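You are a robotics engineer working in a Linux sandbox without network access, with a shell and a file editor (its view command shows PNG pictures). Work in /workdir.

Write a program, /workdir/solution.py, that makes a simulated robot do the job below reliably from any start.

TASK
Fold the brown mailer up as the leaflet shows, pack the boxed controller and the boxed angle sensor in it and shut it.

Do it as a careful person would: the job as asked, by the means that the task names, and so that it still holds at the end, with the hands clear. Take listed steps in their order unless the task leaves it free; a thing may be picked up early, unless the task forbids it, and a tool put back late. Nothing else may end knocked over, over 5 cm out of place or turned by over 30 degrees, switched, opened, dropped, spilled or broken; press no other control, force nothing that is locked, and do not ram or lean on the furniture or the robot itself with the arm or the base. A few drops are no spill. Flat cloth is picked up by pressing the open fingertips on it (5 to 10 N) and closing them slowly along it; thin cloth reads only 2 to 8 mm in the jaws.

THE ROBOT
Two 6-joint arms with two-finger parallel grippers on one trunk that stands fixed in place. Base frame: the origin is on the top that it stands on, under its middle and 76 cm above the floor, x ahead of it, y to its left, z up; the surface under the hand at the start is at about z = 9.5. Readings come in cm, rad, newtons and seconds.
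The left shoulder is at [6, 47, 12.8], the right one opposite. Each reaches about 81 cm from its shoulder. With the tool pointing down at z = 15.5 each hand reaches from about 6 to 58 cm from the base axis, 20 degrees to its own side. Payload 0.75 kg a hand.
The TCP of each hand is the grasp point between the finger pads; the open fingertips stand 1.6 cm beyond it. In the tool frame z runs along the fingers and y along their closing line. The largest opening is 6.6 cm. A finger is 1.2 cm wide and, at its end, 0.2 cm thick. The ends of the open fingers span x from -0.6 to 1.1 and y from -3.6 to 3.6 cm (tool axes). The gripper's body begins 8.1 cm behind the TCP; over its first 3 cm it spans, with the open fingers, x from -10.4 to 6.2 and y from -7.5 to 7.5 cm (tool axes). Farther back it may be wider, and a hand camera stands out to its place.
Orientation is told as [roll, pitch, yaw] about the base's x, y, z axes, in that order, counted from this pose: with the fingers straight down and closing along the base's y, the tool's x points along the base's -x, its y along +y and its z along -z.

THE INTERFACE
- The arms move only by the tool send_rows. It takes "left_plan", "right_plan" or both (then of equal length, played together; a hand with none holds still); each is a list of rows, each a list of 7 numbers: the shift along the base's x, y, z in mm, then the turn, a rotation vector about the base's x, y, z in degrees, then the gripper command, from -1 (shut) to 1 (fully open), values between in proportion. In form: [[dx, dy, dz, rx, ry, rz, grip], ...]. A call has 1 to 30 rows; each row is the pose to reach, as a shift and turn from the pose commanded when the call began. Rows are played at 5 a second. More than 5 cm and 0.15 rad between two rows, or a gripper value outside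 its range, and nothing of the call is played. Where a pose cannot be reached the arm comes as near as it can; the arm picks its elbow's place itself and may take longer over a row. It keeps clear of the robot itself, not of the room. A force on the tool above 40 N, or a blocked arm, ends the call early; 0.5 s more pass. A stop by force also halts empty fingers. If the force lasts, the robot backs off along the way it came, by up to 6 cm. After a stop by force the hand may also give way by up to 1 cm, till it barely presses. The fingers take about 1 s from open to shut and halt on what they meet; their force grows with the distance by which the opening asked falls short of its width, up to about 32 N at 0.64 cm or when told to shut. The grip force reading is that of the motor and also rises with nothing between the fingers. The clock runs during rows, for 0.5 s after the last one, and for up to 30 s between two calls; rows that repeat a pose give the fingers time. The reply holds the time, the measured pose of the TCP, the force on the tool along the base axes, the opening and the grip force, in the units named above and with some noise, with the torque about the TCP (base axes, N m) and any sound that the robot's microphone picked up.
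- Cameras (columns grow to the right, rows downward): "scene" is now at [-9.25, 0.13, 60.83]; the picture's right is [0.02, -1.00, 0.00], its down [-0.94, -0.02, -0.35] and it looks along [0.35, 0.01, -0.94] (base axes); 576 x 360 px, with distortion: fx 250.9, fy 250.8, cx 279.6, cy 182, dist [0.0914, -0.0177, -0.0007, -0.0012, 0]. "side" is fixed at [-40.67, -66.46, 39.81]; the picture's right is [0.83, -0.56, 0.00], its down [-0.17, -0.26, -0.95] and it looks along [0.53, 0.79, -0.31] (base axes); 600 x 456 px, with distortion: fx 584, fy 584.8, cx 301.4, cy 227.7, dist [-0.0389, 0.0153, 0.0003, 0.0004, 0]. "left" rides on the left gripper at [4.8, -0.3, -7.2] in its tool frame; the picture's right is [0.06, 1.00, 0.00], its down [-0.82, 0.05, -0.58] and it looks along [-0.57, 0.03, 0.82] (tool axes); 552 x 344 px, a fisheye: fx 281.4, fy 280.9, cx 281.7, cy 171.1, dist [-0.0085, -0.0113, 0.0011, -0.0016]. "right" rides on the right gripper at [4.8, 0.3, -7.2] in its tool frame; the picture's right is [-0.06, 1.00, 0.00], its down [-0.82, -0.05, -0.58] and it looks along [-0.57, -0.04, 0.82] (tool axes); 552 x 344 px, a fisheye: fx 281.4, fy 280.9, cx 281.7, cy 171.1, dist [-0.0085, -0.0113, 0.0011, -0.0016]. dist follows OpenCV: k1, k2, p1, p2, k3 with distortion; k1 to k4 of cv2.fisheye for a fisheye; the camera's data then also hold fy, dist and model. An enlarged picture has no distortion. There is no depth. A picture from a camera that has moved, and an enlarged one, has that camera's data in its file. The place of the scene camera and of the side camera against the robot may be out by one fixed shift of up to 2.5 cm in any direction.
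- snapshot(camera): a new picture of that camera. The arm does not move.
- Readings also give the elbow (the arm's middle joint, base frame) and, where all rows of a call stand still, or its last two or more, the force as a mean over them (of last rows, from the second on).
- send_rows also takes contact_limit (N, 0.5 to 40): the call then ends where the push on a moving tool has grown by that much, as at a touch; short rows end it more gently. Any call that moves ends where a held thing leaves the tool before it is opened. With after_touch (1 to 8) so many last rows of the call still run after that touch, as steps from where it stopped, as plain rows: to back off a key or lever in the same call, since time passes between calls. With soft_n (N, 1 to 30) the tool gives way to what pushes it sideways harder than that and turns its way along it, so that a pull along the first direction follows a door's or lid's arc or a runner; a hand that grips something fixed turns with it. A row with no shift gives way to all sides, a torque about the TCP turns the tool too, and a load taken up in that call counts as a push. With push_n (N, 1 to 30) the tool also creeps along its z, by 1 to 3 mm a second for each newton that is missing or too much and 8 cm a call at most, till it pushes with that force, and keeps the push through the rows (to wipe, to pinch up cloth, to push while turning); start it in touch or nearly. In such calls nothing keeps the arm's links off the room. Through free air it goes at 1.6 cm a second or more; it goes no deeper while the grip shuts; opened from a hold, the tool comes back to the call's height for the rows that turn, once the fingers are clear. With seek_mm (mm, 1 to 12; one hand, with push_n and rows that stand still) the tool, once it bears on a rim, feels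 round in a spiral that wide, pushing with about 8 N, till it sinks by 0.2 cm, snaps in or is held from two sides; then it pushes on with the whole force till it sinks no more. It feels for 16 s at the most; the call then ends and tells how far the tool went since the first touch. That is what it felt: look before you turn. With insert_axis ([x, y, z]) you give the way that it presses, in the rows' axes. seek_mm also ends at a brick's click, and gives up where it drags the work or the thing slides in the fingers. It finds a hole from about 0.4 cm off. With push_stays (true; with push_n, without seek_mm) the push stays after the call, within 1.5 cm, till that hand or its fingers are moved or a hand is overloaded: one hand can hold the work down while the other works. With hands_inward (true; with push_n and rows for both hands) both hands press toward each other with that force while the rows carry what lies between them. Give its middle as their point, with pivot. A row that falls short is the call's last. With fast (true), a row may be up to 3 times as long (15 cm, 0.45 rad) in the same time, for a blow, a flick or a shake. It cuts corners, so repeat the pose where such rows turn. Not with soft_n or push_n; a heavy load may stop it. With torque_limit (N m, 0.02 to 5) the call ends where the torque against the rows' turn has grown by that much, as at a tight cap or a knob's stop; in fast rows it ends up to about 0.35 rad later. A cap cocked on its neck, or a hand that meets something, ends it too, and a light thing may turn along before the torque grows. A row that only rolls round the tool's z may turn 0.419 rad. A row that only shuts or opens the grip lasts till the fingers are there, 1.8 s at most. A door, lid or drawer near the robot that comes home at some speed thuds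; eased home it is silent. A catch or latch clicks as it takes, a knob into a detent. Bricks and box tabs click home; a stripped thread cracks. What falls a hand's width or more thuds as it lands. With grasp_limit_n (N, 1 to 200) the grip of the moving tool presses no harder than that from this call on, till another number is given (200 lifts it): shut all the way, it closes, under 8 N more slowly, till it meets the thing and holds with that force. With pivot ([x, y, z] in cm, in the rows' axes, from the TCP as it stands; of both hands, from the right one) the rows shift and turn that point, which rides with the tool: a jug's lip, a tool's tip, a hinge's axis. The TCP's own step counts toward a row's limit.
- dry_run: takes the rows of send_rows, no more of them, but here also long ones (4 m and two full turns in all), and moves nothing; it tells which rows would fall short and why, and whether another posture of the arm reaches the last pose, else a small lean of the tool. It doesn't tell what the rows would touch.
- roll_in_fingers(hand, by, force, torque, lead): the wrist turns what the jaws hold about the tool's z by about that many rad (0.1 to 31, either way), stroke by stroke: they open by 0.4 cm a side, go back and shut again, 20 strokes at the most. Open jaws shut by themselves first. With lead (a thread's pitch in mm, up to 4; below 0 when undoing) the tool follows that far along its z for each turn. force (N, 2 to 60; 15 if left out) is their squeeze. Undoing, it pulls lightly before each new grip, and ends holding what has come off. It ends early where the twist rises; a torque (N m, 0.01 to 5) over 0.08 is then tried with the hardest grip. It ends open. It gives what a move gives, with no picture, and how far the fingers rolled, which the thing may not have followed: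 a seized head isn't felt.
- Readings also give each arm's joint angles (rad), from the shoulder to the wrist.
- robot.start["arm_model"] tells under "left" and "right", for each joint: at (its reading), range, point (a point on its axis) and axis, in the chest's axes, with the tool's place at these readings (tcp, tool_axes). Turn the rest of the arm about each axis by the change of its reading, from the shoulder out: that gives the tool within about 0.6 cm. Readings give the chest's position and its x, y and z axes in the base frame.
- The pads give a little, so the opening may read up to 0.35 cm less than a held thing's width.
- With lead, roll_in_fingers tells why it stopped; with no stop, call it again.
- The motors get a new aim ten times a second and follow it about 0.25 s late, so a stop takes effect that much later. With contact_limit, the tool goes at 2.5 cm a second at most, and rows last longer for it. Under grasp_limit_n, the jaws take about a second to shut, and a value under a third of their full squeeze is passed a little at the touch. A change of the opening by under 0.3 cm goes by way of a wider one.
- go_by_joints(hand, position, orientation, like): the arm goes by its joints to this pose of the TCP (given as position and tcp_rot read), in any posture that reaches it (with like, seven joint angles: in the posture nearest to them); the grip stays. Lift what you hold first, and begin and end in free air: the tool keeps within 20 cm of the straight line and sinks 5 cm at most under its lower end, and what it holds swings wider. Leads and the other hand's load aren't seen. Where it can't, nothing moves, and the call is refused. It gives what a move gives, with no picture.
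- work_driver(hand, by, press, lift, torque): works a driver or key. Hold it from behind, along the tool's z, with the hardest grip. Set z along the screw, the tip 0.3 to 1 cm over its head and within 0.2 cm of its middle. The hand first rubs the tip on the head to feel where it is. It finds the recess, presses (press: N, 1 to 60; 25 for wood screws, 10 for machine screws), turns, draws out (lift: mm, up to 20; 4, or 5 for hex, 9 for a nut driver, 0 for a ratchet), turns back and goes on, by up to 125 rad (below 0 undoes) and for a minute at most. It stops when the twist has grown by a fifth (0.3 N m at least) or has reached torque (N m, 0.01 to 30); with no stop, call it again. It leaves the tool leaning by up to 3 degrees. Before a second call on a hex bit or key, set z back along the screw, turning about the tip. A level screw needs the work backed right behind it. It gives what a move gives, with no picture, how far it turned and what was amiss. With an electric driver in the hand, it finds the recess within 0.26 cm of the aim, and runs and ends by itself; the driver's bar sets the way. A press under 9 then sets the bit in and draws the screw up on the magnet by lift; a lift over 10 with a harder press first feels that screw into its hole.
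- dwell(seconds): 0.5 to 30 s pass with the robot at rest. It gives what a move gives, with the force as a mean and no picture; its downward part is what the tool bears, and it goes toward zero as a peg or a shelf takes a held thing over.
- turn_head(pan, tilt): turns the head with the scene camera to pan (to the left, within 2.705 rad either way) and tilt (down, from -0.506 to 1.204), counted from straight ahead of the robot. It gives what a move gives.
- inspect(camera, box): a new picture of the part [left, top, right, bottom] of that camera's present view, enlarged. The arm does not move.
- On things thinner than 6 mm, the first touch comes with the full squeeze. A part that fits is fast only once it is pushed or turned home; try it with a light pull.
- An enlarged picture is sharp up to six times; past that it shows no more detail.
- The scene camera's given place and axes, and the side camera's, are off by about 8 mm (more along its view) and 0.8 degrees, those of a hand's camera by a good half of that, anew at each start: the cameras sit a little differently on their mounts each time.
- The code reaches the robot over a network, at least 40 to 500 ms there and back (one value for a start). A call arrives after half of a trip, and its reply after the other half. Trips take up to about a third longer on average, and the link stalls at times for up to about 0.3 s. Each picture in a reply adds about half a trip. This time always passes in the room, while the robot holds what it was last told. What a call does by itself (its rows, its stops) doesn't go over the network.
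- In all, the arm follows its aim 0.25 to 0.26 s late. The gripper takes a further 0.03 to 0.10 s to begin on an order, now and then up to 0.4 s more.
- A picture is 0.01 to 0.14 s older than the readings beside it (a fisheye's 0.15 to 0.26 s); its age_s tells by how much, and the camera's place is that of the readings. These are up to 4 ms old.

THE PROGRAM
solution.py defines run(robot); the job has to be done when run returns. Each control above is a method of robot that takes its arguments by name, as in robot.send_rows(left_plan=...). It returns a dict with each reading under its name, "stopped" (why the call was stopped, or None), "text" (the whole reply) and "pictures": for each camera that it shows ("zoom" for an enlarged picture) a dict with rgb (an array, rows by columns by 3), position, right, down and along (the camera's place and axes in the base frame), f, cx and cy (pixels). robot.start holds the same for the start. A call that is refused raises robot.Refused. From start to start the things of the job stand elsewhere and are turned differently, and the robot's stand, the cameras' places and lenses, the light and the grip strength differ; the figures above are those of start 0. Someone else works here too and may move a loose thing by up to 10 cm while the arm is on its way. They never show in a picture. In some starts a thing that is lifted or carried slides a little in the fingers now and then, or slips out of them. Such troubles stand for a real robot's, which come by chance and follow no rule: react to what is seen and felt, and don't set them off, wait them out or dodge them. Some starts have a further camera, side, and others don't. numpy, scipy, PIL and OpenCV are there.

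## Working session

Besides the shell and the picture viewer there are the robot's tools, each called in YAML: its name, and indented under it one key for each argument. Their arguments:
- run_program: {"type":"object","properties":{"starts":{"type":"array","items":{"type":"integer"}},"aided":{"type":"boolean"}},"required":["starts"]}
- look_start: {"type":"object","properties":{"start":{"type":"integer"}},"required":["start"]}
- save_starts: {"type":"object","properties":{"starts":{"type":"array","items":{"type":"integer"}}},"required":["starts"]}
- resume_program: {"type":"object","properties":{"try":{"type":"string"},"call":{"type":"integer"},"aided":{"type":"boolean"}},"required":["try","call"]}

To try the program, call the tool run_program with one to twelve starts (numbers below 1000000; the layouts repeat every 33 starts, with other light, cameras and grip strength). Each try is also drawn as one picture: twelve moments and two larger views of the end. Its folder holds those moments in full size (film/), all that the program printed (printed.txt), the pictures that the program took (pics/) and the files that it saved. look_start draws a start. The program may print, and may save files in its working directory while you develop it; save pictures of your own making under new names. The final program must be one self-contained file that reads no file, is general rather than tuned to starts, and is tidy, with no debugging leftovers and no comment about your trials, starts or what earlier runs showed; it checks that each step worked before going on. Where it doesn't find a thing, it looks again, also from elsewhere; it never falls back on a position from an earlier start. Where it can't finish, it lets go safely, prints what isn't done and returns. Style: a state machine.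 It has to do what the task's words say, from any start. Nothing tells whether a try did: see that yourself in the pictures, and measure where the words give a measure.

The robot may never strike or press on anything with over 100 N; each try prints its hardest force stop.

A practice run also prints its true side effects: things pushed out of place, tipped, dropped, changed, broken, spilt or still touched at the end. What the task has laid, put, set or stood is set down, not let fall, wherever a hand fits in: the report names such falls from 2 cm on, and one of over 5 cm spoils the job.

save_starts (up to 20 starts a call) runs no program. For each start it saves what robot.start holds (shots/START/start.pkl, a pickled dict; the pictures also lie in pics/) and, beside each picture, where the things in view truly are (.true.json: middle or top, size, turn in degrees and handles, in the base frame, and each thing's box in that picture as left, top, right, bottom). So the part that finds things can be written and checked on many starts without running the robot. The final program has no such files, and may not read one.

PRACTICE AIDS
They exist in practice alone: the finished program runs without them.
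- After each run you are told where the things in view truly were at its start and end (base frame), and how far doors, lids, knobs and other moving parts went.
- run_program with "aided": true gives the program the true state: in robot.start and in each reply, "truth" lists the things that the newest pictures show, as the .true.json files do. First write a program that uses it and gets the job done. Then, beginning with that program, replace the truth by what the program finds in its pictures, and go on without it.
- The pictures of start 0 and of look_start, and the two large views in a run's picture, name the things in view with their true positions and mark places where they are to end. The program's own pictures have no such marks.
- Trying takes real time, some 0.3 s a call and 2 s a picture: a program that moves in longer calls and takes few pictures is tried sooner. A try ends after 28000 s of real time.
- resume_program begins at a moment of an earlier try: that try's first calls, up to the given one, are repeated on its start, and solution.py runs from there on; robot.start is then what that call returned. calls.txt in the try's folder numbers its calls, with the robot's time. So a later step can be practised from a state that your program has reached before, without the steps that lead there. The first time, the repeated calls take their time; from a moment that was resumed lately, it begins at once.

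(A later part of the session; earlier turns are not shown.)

run_program:
  starts: [100,101,102,103,104,105,106,107,108,109,110,111]
  aided: true

```text
start 100: the program ran to its end; ended at 778 s after 387 calls; force stops 0; side effects: none; picture: runs/088_start100/film.png
truly, at the start (base frame, cm): brown mailer middle [8.9, 17.0, 0.1], turned -50.0 degrees; boxed controller middle [19.4, -23.3, 1.4], turned -79.0 degrees; brown mailer inside top [9.2, 17.2, 0.3], turned -50.0 degrees; boxed angle sensor middle [10.9, -24.9, 1.4], turned -79.0 degrees; red crocodile clip middle [40.9, -7.8, 20.3], turned -85.0 degrees; red battery lead middle [34.3, -5.0, 12.0]; lead battery middle [44.3, -8.1, 14.9], turned -85.0 degrees; red motor switch middle [28.8, -21.0, 11.8], turned to 12.0 degrees (shut -12.0, open 12.0); black battery lead middle [40.1, -22.7, 13.5]; black switch box middle [28.8, -21.0, 10.5], turned -90.0 degrees; grey usb plug middle [47.6, -19.5, 11.7], turned 75.0 degrees; mailer leaflet middle [48.9, 32.1, 13.3], turned -93.0 degrees; loose-ended white wire middle [40.4, -27.4, 12.0]; yellow lamp wire middle [49.4, -21.8, 13.5]; blue controller board middle [46.9, -24.5, 14.4], turned 57.0 degrees; thin red wire middle [42.2, -27.9, 11.8]
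truly, at the end (base frame, cm): brown mailer middle [13.9, 15.6, 0.1], turned 169.0 degrees; boxed controller middle [10.7, 15.6, 1.3], turned -99.0 degrees; brown mailer inside top [13.9, 15.2, 0.3], turned 169.0 degrees; boxed angle sensor middle [16.7, 14.3, 1.2], turned 80.0 degrees; red motor switch middle [28.8, -21.0, 11.8], turned to 12.0 degrees (shut -12.0, open 12.0); black switch box middle [28.8, -21.0, 10.5], turned -90.0 degrees; grey spares tray middle [15.3, -24.1, 0.5], turned -79.0 degrees; brown mailer front wall middle [14.9, 20.7, 3.2], turned to 84.2 degrees (shut 90.0, open 0.0); brown mailer tuck flap middle [14.8, 20.2, 3.1], turned to 87.9 degrees (shut 90.0, open 0.0); brown mailer lid middle [13.9, 15.6, 6.2], turned to 91.5 degrees (shut 90.0, open 0.0); brown mailer left wall top middle [21.7, 14.1, 6.4], turned to 89.1 degrees (shut 90.0, open 0.0); red battery lead middle [34.3, -5.0, 12.0]; brown mailer left front ear middle [22.3, 17.1, 3.3], turned to 89.4 degrees (shut 90.0, open 0.0); brown mailer right wall top middle [6.1, 17.2, 6.4], turned to 93.5 degrees (shut 90.0, open 0.0); brown mailer left lid wing middle [20.9, 14.1, 3.9], turned to 93.4 degrees (shut 90.0, open 0.0); red supply lead middle [30.0, -35.0, 10.1]
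truly, parts that move: red motor switch turns from -12 (shut) to 12 (open) degrees: 12 at the start, 12 to 12 on the way, 12 at the end; brown mailer right lid wing turns from 90 (shut) to 0 (open) degrees: 0 at the start, 0 to 172 on the way, 91.7 at the end; brown mailer right back ear turns from 90 (shut) to 0 (open) degrees: 0 at the start, -50.5 to 164.8 on the way, 89.4 at the end; brown mailer lid turns from 90 (shut) to 0 (open) degrees: -0 at the start, -1.6 to 91.5 on the way, 91.5 at the end; brown mailer left lid wing turns from 90 (shut) to 0 (open) degrees: 0 at the start, 0 to 172 on the way, 93.4 at the end; brown mailer tuck flap turns from 90 (shut) to 0 (open) degrees: -0 at the start, -1.9 to 107.9 on the way, 87.9 at the end; brown mailer back wall turns from 90 (shut) to 0 (open) degrees: -0 at the start, -0 to 157.7 on the way, 91.1 at the end; brown mailer left back ear turns from 90 (shut) to 0 (open) degrees: 0 at the start, -50.5 to 157 on the way, 89.4 at the end
pick: the right hand has not got the boxed angle sensor

start 101: the program ran to its end; ended at 805 s after 389 calls; force stops 0; side effects: none; picture: runs/088_start101/film.png
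truly, at the start (base frame, cm): brown mailer middle [6.2, 17.6, 0.1], turned -96.0 degrees; boxed controller middle [10.2, -19.0, 1.4], turned -100.0 degrees; brown mailer inside top [6.6, 17.6, 0.3], turned -96.0 degrees; boxed angle sensor middle [1.6, -17.6, 1.4], turned -100.0 degrees; white motor wire middle [43.4, -46.7, 12.9]; yellow motor wire middle [43.8, -47.4, 12.4]; black sensor wire middle [46.6, -51.9, 15.7]; white sensor cable middle [36.1, -49.7, 11.2]; motor rig middle [45.3, -36.4, 20.3], turned -90.0 degrees; black crocodile clip middle [36.7, -39.5, 12.6], turned -90.0 degrees; wire-frame motor driver middle [42.6, -41.3, 11.4], turned -90.0 degrees; black crocodile clip middle [39.6, -37.1, 13.3], turned -90.0 degrees; black test lead middle [31.9, -44.3, 11.1]; yellow pointer middle [38.7, -34.0, 14.1], turned to 97.0 degrees (shut 0.0, open 140.0); long rod middle [46.8, -52.4, 32.3], turned to 97.0 degrees (shut 0.0, open 97.0); tyre dial middle [39.0, -33.7, 11.9], turned -90.0 degrees
truly, at the end (base frame, cm): brown mailer middle [13.5, 16.6, 0.1], turned 168.0 degrees; boxed controller middle [10.0, 16.8, 1.3], turned -97.0 degrees; brown mailer inside top [13.4, 16.2, 0.3], turned 168.0 degrees; boxed angle sensor middle [16.2, 15.4, 1.2], turned 80.0 degrees; red motor switch middle [28.8, -21.0, 11.8], turned to 12.0 degrees (shut -12.0, open 12.0); black switch box middle [28.8, -21.0, 10.5], turned -90.0 degrees; brown mailer front wall middle [14.6, 21.6, 3.2], turned to 84.1 degrees (shut 90.0, open 0.0); brown mailer lid middle [13.5, 16.6, 6.2], turned to 91.4 degrees (shut 90.0, open 0.0); brown mailer tuck flap middle [14.5, 21.1, 3.1], turned to 88.1 degrees (shut 90.0, open 0.0); grey spares tray middle [6.1, -18.3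, 0.5], turned -100.0 degrees; brown mailer left wall top middle [21.3, 14.9, 6.4], turned to 83.1 degrees (shut 90.0, open 0.0); red battery lead middle [34.3, -5.0, 12.0]; brown mailer left front ear middle [21.9, 17.9, 3.3], turned to 89.4 degrees (shut 90.0, open 0.0); brown mailer right wall top middle [5.8, 18.3, 6.4], turned to 93.2 degrees (shut 90.0, open 0.0); brown mailer left lid wing middle [20.4, 14.9, 3.9], turned to 93.4 degrees (shut 90.0, open 0.0); brown mailer right front ear middle [6.4, 21.2, 3.3], turned to 89.4 degrees (shut 90.0, open 0.0)
truly, parts that move: yellow pointer turns from 0 (shut) to 140 (open) degrees: 97 at the start, 97 to 97 on the way, 97 at the end; long rod turns from 0 (shut) to 97 (open) degrees: 97 at the start, 97 to 97 on the way, 97 at the end; red motor switch turns from -12 (shut) to 12 (open) degrees: 12 at the start, 12 to 12 on the way, 12 at the end; brown mailer left back ear turns from 90 (shut) to 0 (open) degrees: 0 at the start, -51.7 to 161.7 on the way, 89.4 at the end; brown mailer left lid wing turns from 90 (shut) to 0 (open) degrees: 0 at the start, 0 to 172 on the way, 93.4 at the end; brown mailer left wall top turns from 90 (shut) to 0 (open) degrees: -0 at the start, -0.5 to 100.7 on the way, 83.1 at the end; brown mailer left outer wall turns from 90 (shut) to 0 (open) degrees: -0 at the start, -0.1 to 91.7 on the way, 89.6 at the end; brown mailer left inner wall turns from 90 (shut) to 0 (open) degrees: -0 at the start, -0 to 110.5 on the way, 96.2 at the end
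pick: the fingers came down on the boxed controller

start 102: the program ran to its end; ended at 745 s after 357 calls; force stops 0; side effects: none; picture: runs/088_start102/film.png
truly, at the start (base frame, cm): brown mailer middle [2.7, 16.3, 0.1], turned -68.0 degrees; boxed controller middle [8.9, -21.3, 1.4], turned 60.0 degrees; brown mailer inside top [3.1, 16.5, 0.3], turned -68.0 degrees; boxed angle sensor middle [16.4, -25.6, 1.4], turned 60.0 degrees; red crocodile clip middle [40.9, -7.8, 20.3], turned -85.0 degrees; red battery lead middle [34.3, -5.0, 12.0]; lead battery middle [44.3, -8.1, 14.9], turned -85.0 degrees; red motor switch middle [28.8, -21.0, 11.8], turned to 12.0 degrees (shut -12.0, open 12.0); black battery lead middle [40.1, -22.7, 13.5]; black switch box middle [28.8, -21.0, 10.5], turned -90.0 degrees; grey usb plug middle [47.6, -19.5, 11.7], turned 75.0 degrees; mailer leaflet middle [48.2, 32.0, 13.3], turned -84.0 degrees; loose-ended white wire middle [40.4, -27.4, 12.0]; yellow lamp wire middle [49.4, -21.8, 13.5]; blue controller board middle [46.9, -24.5, 14.4], turned 57.0 degrees; thin red wire middle [42.2, -27.9, 11.8]
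truly, at the end (base frame, cm): brown mailer middle [13.7, 14.8, 0.1], turned 169.0 degrees; boxed controller middle [10.7, 14.8, 1.3], turned -97.0 degrees; brown mailer inside top [13.6, 14.4, 0.3], turned 169.0 degrees; boxed angle sensor middle [16.6, 13.6, 1.2], turned 79.0 degrees; red motor switch middle [28.8, -21.0, 11.8], turned to 12.0 degrees (shut -12.0, open 12.0); black switch box middle [28.8, -21.0, 10.5], turned -90.0 degrees; grey spares tray middle [12.5, -23.4, 0.5], turned 60.0 degrees; brown mailer front wall middle [14.7, 19.9, 3.2], turned to 83.1 degrees (shut 90.0, open 0.0); brown mailer tuck flap middle [14.6, 19.4, 3.1], turned to 88.0 degrees (shut 90.0, open 0.0); brown mailer lid middle [13.7, 14.8, 6.2], turned to 91.4 degrees (shut 90.0, open 0.0); brown mailer left wall top middle [21.5, 13.3, 6.4], turned to 90.0 degrees (shut 90.0, open 0.0); red battery lead middle [34.3, -5.0, 12.0]; brown mailer left front ear middle [22.1, 16.3, 3.3], turned to 89.4 degrees (shut 90.0, open 0.0); brown mailer right wall top middle [5.9, 16.3, 6.4], turned to 90.2 degrees (shut 90.0, open 0.0); red supply lead middle [30.0, -35.0, 10.1]; brown mailer right front ear middle [6.5, 19.4, 3.3], turned to 89.4 degrees (shut 90.0, open 0.0)
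truly, parts that move: red motor switch turns from -12 (shut) to 12 (open) degrees: 12 at the start, 12 to 12 on the way, 12 at the end; brown mailer tuck flap turns from 90 (shut) to 0 (open) degrees: -0 at the start, -3.4 to 105.4 on the way, 88 at the end; brown mailer lid turns from 90 (shut) to 0 (open) degrees: -0 at the start, -2.6 to 91.4 on the way, 91.4 at the end; brown mailer right lid wing turns from 90 (shut) to 0 (open) degrees: 0 at the start, 0 to 172 on the way, 91.8 at the end; brown mailer left lid wing turns from 90 (shut) to 0 (open) degrees: 0 at the start, 0 to 172 on the way, 93 at the end; brown mailer left back ear turns from 90 (shut) to 0 (open) degrees: 0 at the start, -54 to 161.4 on the way, 89.4 at the end; brown mailer back wall turns from 90 (shut) to 0 (open) degrees: -0 at the start, -0 to 158.7 on the way, 91.2 at the end; brown mailer left outer wall turns from 90 (shut) to 0 (open) degrees: -0 at the start, -0.2 to 91.7 on the way, 89.6 at the end

start 103: the program ran to its end; ended at 770 s after 360 calls; force stops 0; side effects: none; picture: runs/088_start103/film.png
truly, at the start (base frame, cm): brown mailer middle [11.7, 15.1, 0.1], turned -122.0 degrees; boxed controller middle [11.9, -23.2, 1.4], turned -137.0 degrees; brown mailer inside top [12.1, 14.9, 0.3], turned -122.0 degrees; boxed angle sensor middle [5.9, -16.8, 1.4], turned -137.0 degrees; red crocodile clip middle [40.9, -7.8, 20.3], turned -85.0 degrees; red battery lead middle [34.3, -5.0, 12.0]; lead battery middle [44.3, -8.1, 14.9], turned -85.0 degrees; red motor switch middle [28.8, -21.0, 11.8], turned to 12.0 degrees (shut -12.0, open 12.0); black switch box middle [28.8, -21.0, 10.5], turned -90.0 degrees; black battery lead middle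 [40.1, -22.7, 13.5]; brown mailer left lid wing middle [30.2, 14.8, 0.1], turned to 0.0 degrees (shut 90.0, open 0.0); grey usb plug middle [47.6, -19.5, 11.7], turned 75.0 degrees; brown mailer right lid wing middle [20.1, -1.3, 0.1], turned to 0.0 degrees (shut 90.0, open 0.0); brown mailer tuck flap middle [31.6, 2.8, 0.1], turned to -0.0 degrees (shut 90.0, open 0.0); loose-ended white wire middle [40.4, -27.4, 12.0]; brown mailer left back ear middle [23.7, 19.5, 0.1], turned to 0.0 degrees (shut 90.0, open 0.0)
truly, at the end (base frame, cm): brown mailer middle [13.9, 15.0, 0.1], turned 168.0 degrees; boxed controller middle [10.6, 15.1, 1.3], turned 82.0 degrees; brown mailer inside top [13.8, 14.6, 0.3], turned 168.0 degrees; boxed angle sensor middle [16.6, 13.9, 1.2], turned 80.0 degrees; red motor switch middle [28.8, -21.0, 11.8], turned to 12.0 degrees (shut -12.0, open 12.0); black switch box middle [28.8, -21.0, 10.5], turned -90.0 degrees; grey spares tray middle [9.0, -20.1, 0.5], turned -137.0 degrees; brown mailer front wall middle [15.0, 20.1, 3.2], turned to 84.5 degrees (shut 90.0, open 0.0); brown mailer tuck flap middle [14.9, 19.6, 3.1], turned to 88.1 degrees (shut 90.0, open 0.0); brown mailer lid middle [13.9, 15.0, 6.2], turned to 91.4 degrees (shut 90.0, open 0.0); red battery lead middle [34.3, -5.0, 12.0]; brown mailer left wall top middle [21.7, 13.4, 6.4], turned to 91.8 degrees (shut 90.0, open 0.0); brown mailer left front ear middle [22.3, 16.3, 3.3], turned to 89.4 degrees (shut 90.0, open 0.0); red supply lead middle [30.0, -35.0, 10.1]; brown mailer right wall top middle [6.2, 16.7, 6.4], turned to 94.3 degrees (shut 90.0, open 0.0); brown mailer left lid wing middle [20.9, 13.4, 3.9], turned to 91.8 degrees (shut 90.0, open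 0.0)
truly, parts that move: red motor switch turns from -12 (shut) to 12 (open) degrees: 12 at the start, 12 to 12 on the way, 12 at the end; brown mailer left lid wing turns from 90 (shut) to 0 (open) degrees: 0 at the start, 0 to 172 on the way, 91.8 at the end; brown mailer right lid wing turns from 90 (shut) to 0 (open) degrees: 0 at the start, -1.2 to 172 on the way, 91.7 at the end; brown mailer tuck flap turns from 90 (shut) to 0 (open) degrees: -0 at the start, -2 to 109.4 on the way, 88.1 at the end; brown mailer left back ear turns from 90 (shut) to 0 (open) degrees: 0 at the start, -55.5 to 163.4 on the way, 89.4 at the end; brown mailer lid turns from 90 (shut) to 0 (open) degrees: -0 at the start, -2.1 to 91.4 on the way, 91.4 at the end; brown mailer back wall turns from 90 (shut) to 0 (open) degrees: -0 at the start, -0 to 159.1 on the way, 91.2 at the end; brown mailer right back ear turns from 90 (shut) to 0 (open) degrees: 0 at the start, -55.5 to 171 on the way, 89.4 at the end

start 104: the program ran to its end; ended at 790 s after 363 calls; force stops 0; side effects: none; picture: runs/088_start104/film.png
truly, at the start (base frame, cm): brown mailer middle [2.4, 15.6, 0.1], turned -102.0 degrees; boxed controller middle [8.8, -22.1, 1.4], turned 173.0 degrees; brown mailer inside top [2.8, 15.6, 0.3], turned -102.0 degrees; boxed angle sensor middle [9.8, -13.5, 1.4], turned 173.0 degrees; red crocodile clip middle [35.9, -7.8, 20.3], turned -85.0 degrees; red battery lead middle [29.3, -5.0, 12.0]; lead battery middle [39.3, -8.1, 14.9], turned -85.0 degrees; mailer leaflet middle [43.8, 31.6, 13.3], turned -84.0 degrees; red motor switch middle [23.8, -21.0, 11.8], turned to 12.0 degrees (shut -12.0, open 12.0); grey usb cable middle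 [44.0, -1.1, 4.1]; black switch box middle [23.8, -21.0, 10.5], turned -90.0 degrees; black battery lead middle [35.1, -22.7, 13.5]; grey usb plug middle [42.6, -19.5, 11.7], turned 75.0 degrees; brown mailer tuck flap middle [25.3, 10.9, 0.1], turned to -0.0 degrees (shut 90.0, open 0.0); brown mailer right lid wing middle [16.1, 3.1, 0.1], turned to 0.0 degrees (shut 90.0, open 0.0); brown mailer lid middle [18.0, 12.5, 0.1], turned to -0.0 degrees (shut 90.0, open 0.0)
truly, at the end (base frame, cm): brown mailer middle [13.4, 15.7, 0.1], turned 168.0 degrees; boxed controller middle [10.4, 15.6, 1.3], turned 81.0 degrees; brown mailer inside top [13.3, 15.3, 0.3], turned 168.0 degrees; boxed angle sensor middle [16.3, 14.4, 1.2], turned 79.0 degrees; red motor switch middle [23.8, -21.0, 11.8], turned to 12.0 degrees (shut -12.0, open 12.0); black switch box middle [23.8, -21.0, 10.5], turned -90.0 degrees; red battery lead middle [29.3, -5.0, 12.0]; red crocodile clip middle [35.9, -7.8, 20.3], turned -85.0 degrees; black battery lead middle [35.1, -22.7, 13.5]; grey spares tray middle [9.3, -18.0, 0.5], turned 173.0 degrees; brown mailer front wall middle [14.5, 20.7, 3.2], turned to 84.4 degrees (shut 90.0, open 0.0); red supply lead middle [25.0, -35.0, 10.1]; brown mailer tuck flap middle [14.4, 20.2, 3.1], turned to 87.5 degrees (shut 90.0, open 0.0); brown mailer lid middle [13.4, 15.6, 6.2], turned to 91.9 degrees (shut 90.0, open 0.0); brown mailer left wall top middle [21.2, 14.1, 6.4], turned to 90.8 degrees (shut 90.0, open 0.0); loose-ended white wire middle [35.4, -27.4, 12.0]
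truly, parts that move: red motor switch turns from -12 (shut) to 12 (open) degrees: 12 at the start, 12 to 12 on the way, 12 at the end; brown mailer tuck flap turns from 90 (shut) to 0 (open) degrees: -0 at the start, -2.7 to 106.2 on the way, 87.5 at the end; brown mailer right lid wing turns from 90 (shut) to 0 (open) degrees: 0 at the start, 0 to 172 on the way, 93.8 at the end; brown mailer lid turns from 90 (shut) to 0 (open) degrees: -0 at the start, -1.7 to 91.9 on the way, 91.9 at the end; brown mailer right back ear turns from 90 (shut) to 0 (open) degrees: 0 at the start, -55.6 to 163.1 on the way, 89.4 at the end; brown mailer left lid wing turns from 90 (shut) to 0 (open) degrees: 0 at the start, 0 to 172 on the way, 91.9 at the end; brown mailer left back ear turns from 90 (shut) to 0 (open) degrees: 0 at the start, -55.6 to 159.3 on the way, 89.4 at the end; yellow pointer turns from 0 (shut) to 140 (open) degrees: 97 at the start, 97 to 97 on the way, 97 at the end

start 105: the program ran to its end; ended at 808 s after 389 calls; force stops 0; side effects: none; picture: runs/088_start105/film.png
truly, at the start (base frame, cm): brown mailer middle [10.2, 20.3, 0.1], turned -81.0 degrees; boxed controller middle [19.2, -19.4, 1.4], turned -35.0 degrees; brown mailer inside top [10.6, 20.3, 0.3], turned -81.0 degrees; boxed angle sensor middle [14.2, -26.6, 1.4], turned -35.0 degrees; red crocodile clip middle [40.9, -7.8, 20.3], turned -85.0 degrees; red battery lead middle [34.3, -5.0, 12.0]; lead battery middle [44.3, -8.1, 14.9], turned -85.0 degrees; red motor switch middle [28.8, -21.0, 11.8], turned to 12.0 degrees (shut -12.0, open 12.0); black battery lead middle [40.1, -22.7, 13.5]; black switch box middle [28.8, -21.0, 10.5], turned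 -90.0 degrees; grey usb plug middle [47.6, -19.5, 11.7], turned 75.0 degrees; grey usb cable middle [49.0, -1.1, 4.1]; loose-ended white wire middle [40.4, -27.4, 12.0]; blue controller board middle [46.9, -24.5, 14.4], turned 57.0 degrees; thin red wire middle [42.2, -27.9, 11.8]; long blue wire middle [43.6, -30.7, 12.2]
truly, at the end (base frame, cm): brown mailer middle [14.0, 15.8, 0.1], turned 168.0 degrees; boxed controller middle [10.4, 16.0, 1.3], turned -97.0 degrees; brown mailer inside top [13.9, 15.4, 0.3], turned 168.0 degrees; boxed angle sensor middle [16.7, 14.4, 1.2], turned -99.0 degrees; red motor switch middle [28.8, -21.0, 11.8], turned to 12.0 degrees (shut -12.0, open 12.0); black switch box middle [28.8, -21.0, 10.5], turned -90.0 degrees; grey spares tray middle [16.9, -22.6, 0.5], turned -35.0 degrees; brown mailer front wall middle [15.0, 20.8, 3.2], turned to 85.5 degrees (shut 90.0, open 0.0); brown mailer lid middle [14.0, 15.8, 6.2], turned to 91.4 degrees (shut 90.0, open 0.0); brown mailer tuck flap middle [14.9, 20.4, 3.1], turned to 88.1 degrees (shut 90.0, open 0.0); brown mailer left wall top middle [21.8, 14.2, 6.4], turned to 88.7 degrees (shut 90.0, open 0.0); red battery lead middle [34.3, -5.0, 12.0]; brown mailer left front ear middle [22.4, 17.1, 3.2], turned to 89.4 degrees (shut 90.0, open 0.0); brown mailer right wall top middle [6.2, 17.5, 6.4], turned to 94.0 degrees (shut 90.0, open 0.0); red supply lead middle [30.0, -35.0, 10.1]; brown mailer right front ear middle [6.8, 20.4, 3.2], turned to 89.4 degrees (shut 90.0, open 0.0)
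truly, parts that move: red motor switch turns from -12 (shut) to 12 (open) degrees: 12 at the start, 12 to 12 on the way, 12 at the end; brown mailer right inner wall turns from 90 (shut) to 0 (open) degrees: -0 at the start, -1.8 to 99.4 on the way, 85.3 at the end; brown mailer left back ear turns from 90 (shut) to 0 (open) degrees: 0 at the start, -52.1 to 159.7 on the way, 89.4 at the end; brown mailer left lid wing turns from 90 (shut) to 0 (open) degrees: 0 at the start, 0 to 172 on the way, 91.6 at the end; brown mailer back wall turns from 90 (shut) to 0 (open) degrees: -0 at the start, -0 to 158.2 on the way, 91.2 at the end; brown mailer lid turns from 90 (shut) to 0 (open) degrees: -0 at the start, -2 to 91.5 on the way, 91.4 at the end; brown mailer left outer wall turns from 90 (shut) to 0 (open) degrees: -0 at the start, -0.6 to 91.2 on the way, 89.6 at the end; brown mailer left wall top turns from 90 (shut) to 0 (open) degrees: -0 at the start, -0.5 to 98.8 on the way, 88.7 at the end
pick: the fingers came down on the boxed angle sensor

start 106: the program ran to its end; ended at 734 s after 363 calls; force stops 0; side effects: none; picture: runs/088_start106/film.png
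truly, at the start (base frame, cm): brown mailer middle [10.7, 18.4, 0.1], turned -105.0 degrees; boxed controller middle [13.5, -15.0, 1.4], turned -80.0 degrees; brown mailer inside top [11.1, 18.3, 0.3], turned -105.0 degrees; boxed angle sensor middle [4.9, -16.4, 1.4], turned -80.0 degrees; white motor wire middle [43.4, -46.7, 12.9]; yellow motor wire middle [43.8, -47.4, 12.4]; black sensor wire middle [46.6, -51.9, 15.7]; white sensor cable middle [36.1, -49.7, 11.2]; motor rig middle [45.3, -36.4, 20.3], turned -90.0 degrees; black crocodile clip middle [36.7, -39.5, 12.6], turned -90.0 degrees; wire-frame motor driver middle [42.6, -41.3, 11.4], turned -90.0 degrees; black crocodile clip middle [39.6, -37.1, 13.3], turned -90.0 degrees; black test lead middle [31.9, -44.3, 11.1]; yellow pointer middle [38.7, -34.0, 14.1], turned to 97.0 degrees (shut 0.0, open 140.0); long rod middle [46.8, -52.4, 32.3], turned to 97.0 degrees (shut 0.0, open 97.0); tyre dial middle [39.0, -33.7, 11.9], turned -90.0 degrees
truly, at the end (base frame, cm): brown mailer middle [13.9, 15.6, 0.1], turned 168.0 degrees; boxed controller middle [10.6, 15.7, 1.3], turned -98.0 degrees; brown mailer inside top [13.8, 15.2, 0.3], turned 168.0 degrees; boxed angle sensor middle [16.9, 14.4, 1.2], turned -101.0 degrees; red motor switch middle [28.8, -21.0, 11.8], turned to 12.0 degrees (shut -12.0, open 12.0); black switch box middle [28.8, -21.0, 10.5], turned -90.0 degrees; grey spares tray middle [9.4, -15.7, 0.5], turned -80.0 degrees; brown mailer front wall middle [14.9, 20.7, 3.2], turned to 84.8 degrees (shut 90.0, open 0.0); brown mailer tuck flap middle [14.8, 20.2, 3.1], turned to 88.0 degrees (shut 90.0, open 0.0); brown mailer lid middle [13.9, 15.6, 6.2], turned to 91.4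 degrees (shut 90.0, open 0.0); brown mailer left wall top middle [21.7, 14.0, 6.4], turned to 89.8 degrees (shut 90.0, open 0.0); red battery lead middle [34.3, -5.0, 12.0]; brown mailer left front ear middle [22.3, 17.0, 3.3], turned to 89.4 degrees (shut 90.0, open 0.0); brown mailer right wall top middle [6.1, 17.2, 6.4], turned to 92.6 degrees (shut 90.0, open 0.0); brown mailer left lid wing middle [20.8, 14.1, 3.9], turned to 92.2 degrees (shut 90.0, open 0.0); red supply lead middle [30.0, -35.0, 10.1]
truly, parts that move: yellow pointer turns from 0 (shut) to 140 (open) degrees: 97 at the start, 97 to 97 on the way, 97 at the end; long rod turns from 0 (shut) to 97 (open) degrees: 97 at the start, 97 to 97 on the way, 97 at the end; red motor switch turns from -12 (shut) to 12 (open) degrees: 12 at the start, 12 to 12 on the way, 12 at the end; brown mailer left wall top turns from 90 (shut) to 0 (open) degrees: -0 at the start, -0.6 to 96.6 on the way, 89.8 at the end; brown mailer left outer wall turns from 90 (shut) to 0 (open) degrees: -0 at the start, -0.3 to 91.5 on the way, 89.6 at the end; brown mailer left back ear turns from 90 (shut) to 0 (open) degrees: 0 at the start, -50.4 to 157 on the way, 89.4 at the end; brown mailer left inner wall turns from 90 (shut) to 0 (open) degrees: -0 at the start, -0 to 99.8 on the way, 89.5 at the end; brown mailer left lid wing turns from 90 (shut) to 0 (open) degrees: 0 at the start, 0 to 172 on the way, 92.2 at the end

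start 107: the program ran to its end; ended at 819 s after 386 calls; force stops 0; side effects: none; picture: runs/088_start107/film.png
truly, at the start (base frame, cm): brown mailer middle [6.8, 16.0, 0.1], turned -124.0 degrees; boxed controller middle [11.3, -20.4, 1.4], turned 13.0 degrees; brown mailer inside top [7.1, 15.7, 0.3], turned -124.0 degrees; boxed angle sensor middle [13.2, -28.9, 1.4], turned 13.0 degrees; red crocodile clip middle [40.9, -7.8, 20.3], turned -85.0 degrees; red battery lead middle [34.3, -5.0, 12.0]; red motor switch middle [28.8, -21.0, 11.8], turned to 12.0 degrees (shut -12.0, open 12.0); black switch box middle [28.8, -21.0, 10.5], turned -90.0 degrees; black battery lead middle [40.1, -22.7, 13.5]; lead battery middle [44.3, -8.1, 14.9], turned -85.0 degrees; loose-ended white wire middle [40.4, -27.4, 12.0]; grey usb plug middle [47.6, -19.4, 11.7], turned 75.0 degrees; thin red wire middle [42.2, -27.9, 11.8]; blue controller board middle [46.9, -24.5, 14.4], turned 57.0 degrees; yellow lamp wire middle [49.4, -21.8, 13.5]; long blue wire middle [43.6, -30.7, 12.2]
truly, at the end (base frame, cm): brown mailer middle [14.0, 16.0, 0.1], turned 167.0 degrees; boxed controller middle [11.0, 16.2, 1.3], turned -102.0 degrees; brown mailer inside top [13.9, 15.6, 0.3], turned 167.0 degrees; boxed angle sensor middle [17.0, 14.7, 1.2], turned -103.0 degrees; red motor switch middle [28.8, -21.0, 11.8], turned to 12.0 degrees (shut -12.0, open 12.0); black switch box middle [28.8, -21.0, 10.5], turned -90.0 degrees; brown mailer front wall middle [15.2, 21.1, 3.2], turned to 83.5 degrees (shut 90.0, open 0.0); grey spares tray middle [12.3, -24.5, 0.5], turned 13.0 degrees; brown mailer tuck flap middle [15.0, 20.5, 3.1], turned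 to 87.6 degrees (shut 90.0, open 0.0); brown mailer lid middle [14.0, 15.9, 6.2], turned to 91.8 degrees (shut 90.0, open 0.0); brown mailer left wall top middle [21.8, 14.3, 6.4], turned to 85.8 degrees (shut 90.0, open 0.0); red battery lead middle [34.3, -5.0, 12.0]; brown mailer left front ear middle [22.5, 17.3, 3.3], turned to 89.4 degrees (shut 90.0, open 0.0); brown mailer right wall top middle [6.3, 17.7, 6.4], turned to 91.7 degrees (shut 90.0, open 0.0); red supply lead middle [30.0, -35.0, 10.1]; brown mailer right front ear middle [7.0, 20.7, 3.3], turned to 89.4 degrees (shut 90.0, open 0.0)
truly, parts that move: red motor switch turns from -12 (shut) to 12 (open) degrees: 12 at the start, 12 to 12 on the way, 12 at the end; brown mailer left lid wing turns from 90 (shut) to 0 (open) degrees: 0 at the start, 0 to 172 on the way, 93.7 at the end; brown mailer lid turns from 90 (shut) to 0 (open) degrees: -0 at the start, -1.9 to 91.8 on the way, 91.8 at the end; brown mailer tuck flap turns from 90 (shut) to 0 (open) degrees: -0 at the start, -2.7 to 106.4 on the way, 87.6 at the end; brown mailer left back ear turns from 90 (shut) to 0 (open) degrees: 0 at the start, -46 to 158.8 on the way, 89.4 at the end; brown mailer left inner wall turns from 90 (shut) to 0 (open) degrees: -0 at the start, -0 to 110.6 on the way, 93.5 at the end; brown mailer left wall top turns from 90 (shut) to 0 (open) degrees: -0 at the start, -0.5 to 96 on the way, 85.8 at the end; brown mailer left outer wall turns from 90 (shut) to 0 (open) degrees: -0 at the start, -0.1 to 91.5 on the way, 89.6 at the end
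pick: the right hand has not got the boxed angle sensor

start 108: the program ran to its end; ended at 829 s after 358 calls; force stops 0; side effects: none; picture: runs/088_start108/film.png
truly, at the start (base frame, cm): brown mailer middle [3.3, 15.7, 0.1], turned -115.0 degrees; boxed controller middle [17.9, -17.1, 1.4], turned -106.0 degrees; brown mailer inside top [3.7, 15.5, 0.3], turned -115.0 degrees; boxed angle sensor middle [9.5, -14.8, 1.4], turned -106.0 degrees; red battery lead middle [34.3, -5.0, 12.0]; red crocodile clip middle [40.9, -7.8, 20.3], turned -85.0 degrees; lead battery middle [44.3, -8.1, 14.9], turned -85.0 degrees; brown mailer tuck flap middle [24.5, 5.8, 0.1], turned to -0.0 degrees (shut 90.0, open 0.0); red motor switch middle [28.8, -21.0, 11.8], turned to 12.0 degrees (shut -12.0, open 12.0); black switch box middle [28.8, -21.0, 10.5], turned -90.0 degrees; brown mailer lid middle [17.7, 8.9, 0.1], turned to -0.0 degrees (shut 90.0, open 0.0); grey usb cable middle [49.0, -1.1, 4.1]; brown mailer right lid wing middle [13.7, 0.3, 0.1], turned to 0.0 degrees (shut 90.0, open 0.0); black battery lead middle [40.1, -22.7, 13.5]; brown mailer left lid wing middle [21.7, 17.6, 0.1], turned to 0.0 degrees (shut 90.0, open 0.0); grey usb plug middle [47.6, -19.5, 11.7], turned 75.0 degrees
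truly, at the end (base frame, cm): brown mailer middle [13.2, 15.6, 0.1], turned 169.0 degrees; boxed controller middle [10.2, 15.4, 1.3], turned -101.0 degrees; brown mailer inside top [13.1, 15.2, 0.3], turned 169.0 degrees; boxed angle sensor middle [16.2, 14.5, 1.2], turned -102.0 degrees; red motor switch middle [28.8, -21.0, 11.8], turned to 12.0 degrees (shut -12.0, open 12.0); black switch box middle [28.8, -21.0, 10.5], turned -90.0 degrees; grey spares tray middle [13.9, -16.0, 0.5], turned -106.0 degrees; brown mailer front wall middle [14.2, 20.6, 3.2], turned to 84.4 degrees (shut 90.0, open 0.0); brown mailer tuck flap middle [14.1, 20.1, 3.1], turned to 88.1 degrees (shut 90.0, open 0.0); brown mailer lid middle [13.2, 15.6, 6.2], turned to 91.4 degrees (shut 90.0, open 0.0); brown mailer left wall top middle [20.9, 14.0, 6.4], turned to 88.2 degrees (shut 90.0, open 0.0); red battery lead middle [34.3, -5.0, 12.0]; brown mailer left front ear middle [21.5, 17.0, 3.3], turned to 89.4 degrees (shut 90.0, open 0.0); brown mailer right wall top middle [5.4, 17.1, 6.4], turned to 94.3 degrees (shut 90.0, open 0.0); red supply lead middle [30.0, -35.0, 10.1]; brown mailer left lid wing middle [20.1, 14.0, 3.9], turned to 94.1 degrees (shut 90.0, open 0.0)
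truly, parts that move: brown mailer tuck flap turns from 90 (shut) to 0 (open) degrees: -0 at the start, -4 to 104.8 on the way, 88.1 at the end; red motor switch turns from -12 (shut) to 12 (open) degrees: 12 at the start, 12 to 12 on the way, 12 at the end; brown mailer lid turns from 90 (shut) to 0 (open) degrees: -0 at the start, -3 to 91.4 on the way, 91.4 at the end; brown mailer right lid wing turns from 90 (shut) to 0 (open) degrees: 0 at the start, 0 to 172 on the way, 92.4 at the end; brown mailer left lid wing turns from 90 (shut) to 0 (open) degrees: 0 at the start, 0 to 172 on the way, 94.1 at the end; brown mailer right back ear turns from 90 (shut) to 0 (open) degrees: 0 at the start, -58.5 to 166.7 on the way, 89.4 at the end; brown mailer back wall turns from 90 (shut) to 0 (open) degrees: -0 at the start, -0 to 159.7 on the way, 91.2 at the end; brown mailer left inner wall turns from 90 (shut) to 0 (open) degrees: -0 at the start, -0 to 101.9 on the way, 91.1 at the end

start 109: the program ran to its end; ended at 742 s after 363 calls; force stops 0; side effects: none; picture: runs/088_start109/film.png
truly, at the start (base frame, cm): brown mailer middle [4.6, 16.1, 0.1], turned -112.0 degrees; boxed controller middle [12.2, -30.9, 1.4], turned -172.0 degrees; brown mailer inside top [5.0, 16.0, 0.3], turned -112.0 degrees; boxed angle sensor middle [11.0, -22.2, 1.4], turned -172.0 degrees; red crocodile clip middle [35.9, -7.8, 20.3], turned -85.0 degrees; black battery lead middle [35.1, -22.7, 13.5]; lead battery middle [39.3, -8.1, 14.9], turned -85.0 degrees; red motor switch middle [23.8, -21.0, 11.8], turned to 12.0 degrees (shut -12.0, open 12.0); red battery lead middle [29.3, -5.0, 12.0]; grey usb plug middle [42.6, -19.5, 11.7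], turned 75.0 degrees; black switch box middle [23.8, -21.0, 10.5], turned -90.0 degrees; loose-ended white wire middle [35.4, -27.4, 12.0]; yellow lamp wire middle [44.4, -21.8, 13.5]; blue controller board middle [41.9, -24.5, 14.4], turned 57.0 degrees; thin red wire middle [37.2, -27.9, 11.8]; short white wire middle [39.5, -29.8, 12.5]
truly, at the end (base frame, cm): brown mailer middle [13.6, 15.9, 0.1], turned 168.0 degrees; boxed controller middle [10.4, 16.1, 1.3], turned 78.0 degrees; brown mailer inside top [13.5, 15.5, 0.3], turned 168.0 degrees; boxed angle sensor middle [16.3, 14.6, 1.2], turned 78.0 degrees; red motor switch middle [23.8, -21.0, 11.8], turned to 12.0 degrees (shut -12.0, open 12.0); black switch box middle [23.8, -21.0, 10.5], turned -90.0 degrees; red battery lead middle [29.3, -5.0, 12.0]; red crocodile clip middle [35.9, -7.8, 20.3], turned -85.0 degrees; black battery lead middle [35.1, -22.7, 13.5]; brown mailer front wall middle [14.6, 20.9, 3.2], turned to 85.7 degrees (shut 90.0, open 0.0); brown mailer tuck flap middle [14.5, 20.4, 3.1], turned to 87.9 degrees (shut 90.0, open 0.0); brown mailer lid middle [13.6, 15.8, 6.2], turned to 91.6 degrees (shut 90.0, open 0.0); red supply lead middle [25.0, -35.0, 10.1]; brown mailer left wall top middle [21.3, 14.2, 6.4], turned to 86.3 degrees (shut 90.0, open 0.0); grey spares tray middle [11.6, -26.7, 0.5], turned -172.0 degrees; loose-ended white wire middle [35.4, -27.4, 12.0]
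truly, parts that move: red motor switch turns from -12 (shut) to 12 (open) degrees: 12 at the start, 12 to 12 on the way, 12 at the end; brown mailer tuck flap turns from 90 (shut) to 0 (open) degrees: -0 at the start, -2.5 to 105.6 on the way, 87.9 at the end; yellow pointer turns from 0 (shut) to 140 (open) degrees: 97 at the start, 97 to 97 on the way, 97 at the end; brown mailer left inner wall turns from 90 (shut) to 0 (open) degrees: -0 at the start, -0 to 110.3 on the way, 93 at the end; brown mailer left wall top turns from 90 (shut) to 0 (open) degrees: -0 at the start, -0.5 to 97.5 on the way, 86.3 at the end; brown mailer left back ear turns from 90 (shut) to 0 (open) degrees: 0 at the start, -48.1 to 154.7 on the way, 89.4 at the end; brown mailer left outer wall turns from 90 (shut) to 0 (open) degrees: -0 at the start, -0.3 to 91.1 on the way, 89.6 at the end; brown mailer back wall turns from 90 (shut) to 0 (open) degrees: -0 at the start, -0 to 157.4 on the way, 91.1 at the end

start 110: the program ran to its end; ended at 829 s after 357 calls; force stops 0; side effects: none; picture: runs/088_start110/film.png
truly, at the start (base frame, cm): brown mailer middle [8.5, 23.3, 0.1], turned -108.0 degrees; boxed controller middle [13.6, -16.5, 1.4], turned -96.0 degrees; brown mailer inside top [8.9, 23.2, 0.3], turned -108.0 degrees; boxed angle sensor middle [5.0, -15.5, 1.4], turned -96.0 degrees; black sensor wire middle [46.6, -41.9, 15.7]; white sensor cable middle [36.1, -39.7, 11.2]; yellow motor wire middle [43.8, -37.4, 12.4]; white motor wire middle [43.4, -36.7, 12.9]; long rod middle [46.8, -42.4, 32.3], turned to 97.0 degrees (shut 0.0, open 97.0); motor rig middle [45.3, -26.4, 20.3], turned -90.0 degrees; black test lead middle [31.9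, -34.3, 11.1]; wire-frame motor driver middle [42.6, -31.3, 11.4], turned -90.0 degrees; black crocodile clip middle [36.7, -29.5, 12.6], turned -90.0 degrees; black crocodile clip middle [39.6, -27.1, 13.3], turned -90.0 degrees; yellow pointer middle [38.7, -24.0, 14.1], turned to 97.0 degrees (shut 0.0, open 140.0); mailer leaflet middle [51.4, 42.0, 13.3], turned -93.0 degrees
truly, at the end (base frame, cm): brown mailer middle [14.8, 15.5, 0.1], turned 169.0 degrees; boxed controller middle [11.8, 15.4, 1.3], turned -100.0 degrees; brown mailer inside top [14.7, 15.1, 0.3], turned 169.0 degrees; boxed angle sensor middle [17.7, 14.5, 1.2], turned 78.0 degrees; red motor switch middle [28.8, -11.0, 11.8], turned to 12.0 degrees (shut -12.0, open 12.0); black switch box middle [28.8, -11.0, 10.5], turned -90.0 degrees; red supply lead middle [30.0, -25.0, 10.1]; grey spares tray middle [9.5, -16.0, 0.5], turned -96.0 degrees; brown mailer front wall middle [15.9, 20.6, 3.2], turned to 84.1 degrees (shut 90.0, open 0.0); brown mailer lid middle [14.8, 15.5, 6.2], turned to 91.4 degrees (shut 90.0, open 0.0); brown mailer tuck flap middle [15.7, 20.1, 3.1], turned to 88.0 degrees (shut 90.0, open 0.0); brown mailer left wall top middle [22.6, 13.9, 6.4], turned to 84.7 degrees (shut 90.0, open 0.0); yellow pointer middle [38.7, -24.0, 14.1], turned to 97.0 degrees (shut 0.0, open 140.0); brown mailer left front ear middle [23.2, 17.0, 3.3], turned to 89.4 degrees (shut 90.0, open 0.0); brown mailer right wall top middle [7.0, 17.1, 6.4], turned to 93.2 degrees (shut 90.0, open 0.0); black test lead middle [31.9, -34.3, 11.1]
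truly, parts that move: long rod turns from 0 (shut) to 97 (open) degrees: 97 at the start, 97 to 97 on the way, 97 at the end; yellow pointer turns from 0 (shut) to 140 (open) degrees: 97 at the start, 97 to 97 on the way, 97 at the end; red motor switch turns from -12 (shut) to 12 (open) degrees: 12 at the start, 12 to 12 on the way, 12 at the end; brown mailer left back ear turns from 90 (shut) to 0 (open) degrees: 0 at the start, -53.5 to 156.7 on the way, 89.4 at the end; brown mailer left outer wall turns from 90 (shut) to 0 (open) degrees: -0 at the start, -0.6 to 91.8 on the way, 89.6 at the end; brown mailer left lid wing turns from 90 (shut) to 0 (open) degrees: 0 at the start, 0 to 172 on the way, 92.6 at the end; brown mailer left wall top turns from 90 (shut) to 0 (open) degrees: -0 at the start, -0.6 to 97.3 on the way, 84.7 at the end; brown mailer back wall turns from 90 (shut) to 0 (open) degrees: -0 at the start, -0 to 158.2 on the way, 91.2 at the end

start 111: the program ran to its end; ended at 739 s after 359 calls; force stops 0; side effects: none; picture: runs/088_start111/film.png
truly, at the start (base frame, cm): brown mailer middle [6.8, 26.4, 0.1], turned -91.0 degrees; boxed controller middle [0.8, -16.8, 1.4], turned 58.0 degrees; brown mailer inside top [7.2, 26.4, 0.3], turned -91.0 degrees; boxed angle sensor middle [8.1, -21.4, 1.4], turned 58.0 degrees; red crocodile clip middle [35.9, -2.8, 20.3], turned -85.0 degrees; red battery lead middle [29.3, 0.0, 12.0]; lead battery middle [39.3, -3.1, 14.9], turned -85.0 degrees; red motor switch middle [23.8, -16.0, 11.8], turned to 12.0 degrees (shut -12.0, open 12.0); black switch box middle [23.8, -16.0, 10.5], turned -90.0 degrees; black battery lead middle [35.1, -17.7, 13.5]; grey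 usb plug middle [42.6, -14.5, 11.7], turned 75.0 degrees; grey usb cable middle [44.0, 3.9, 4.1]; loose-ended white wire middle [35.4, -22.4, 12.0]; blue controller board middle [41.9, -19.5, 14.4], turned 57.0 degrees; thin red wire middle [37.2, -22.9, 11.8]; mailer leaflet middle [43.4, 38.1, 13.3], turned -91.0 degrees
truly, at the end (base frame, cm): brown mailer middle [13.6, 15.2, 0.1], turned 168.0 degrees; boxed controller middle [10.4, 15.4, 1.3], turned -96.0 degrees; brown mailer inside top [13.5, 14.8, 0.3], turned 168.0 degrees; boxed angle sensor middle [16.5, 14.1, 1.2], turned -101.0 degrees; red motor switch middle [23.8, -16.0, 11.8], turned to 12.0 degrees (shut -12.0, open 12.0); black switch box middle [23.8, -16.0, 10.5], turned -90.0 degrees; red supply lead middle [25.0, -30.0, 10.1]; black battery lead middle [35.1, -17.7, 13.5]; loose-ended white wire middle [35.4, -22.4, 12.0]; yellow pointer middle [33.7, -29.0, 14.1], turned to 97.0 degrees (shut 0.0, open 140.0); brown mailer front wall middle [14.8, 20.3, 3.2], turned to 83.1 degrees (shut 90.0, open 0.0); brown mailer tuck flap middle [14.6, 19.8, 3.1], turned to 87.8 degrees (shut 90.0, open 0.0); red battery lead middle [29.3, 0.0, 12.0]; brown mailer lid middle [13.6, 15.2, 6.2], turned to 91.6 degrees (shut 90.0, open 0.0); grey spares tray middle [4.3, -19.0, 0.5], turned 58.0 degrees; red crocodile clip middle [35.9, -2.8, 20.3], turned -85.0 degrees
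truly, parts that move: red motor switch turns from -12 (shut) to 12 (open) degrees: 12 at the start, 12 to 12 on the way, 12 at the end; brown mailer right lid wing turns from 90 (shut) to 0 (open) degrees: 0 at the start, 0 to 172 on the way, 93.1 at the end; brown mailer right inner wall turns from 90 (shut) to 0 (open) degrees: -0 at the start, -1.5 to 109.1 on the way, 89.3 at the end; brown mailer right back ear turns from 90 (shut) to 0 (open) degrees: 0 at the start, -53.2 to 160 on the way, 89.4 at the end; yellow pointer turns from 0 (shut) to 140 (open) degrees: 97 at the start, 97 to 97 on the way, 97 at the end; brown mailer back wall turns from 90 (shut) to 0 (open) degrees: -0 at the start, -0 to 158.6 on the way, 91 at the end; brown mailer lid turns from 90 (shut) to 0 (open) degrees: -0 at the start, -2.5 to 91.7 on the way, 91.6 at the end; brown mailer left back ear turns from 90 (shut) to 0 (open) degrees: 0 at the start, -53.2 to 162.5 on the way, 89.4 at the end
```

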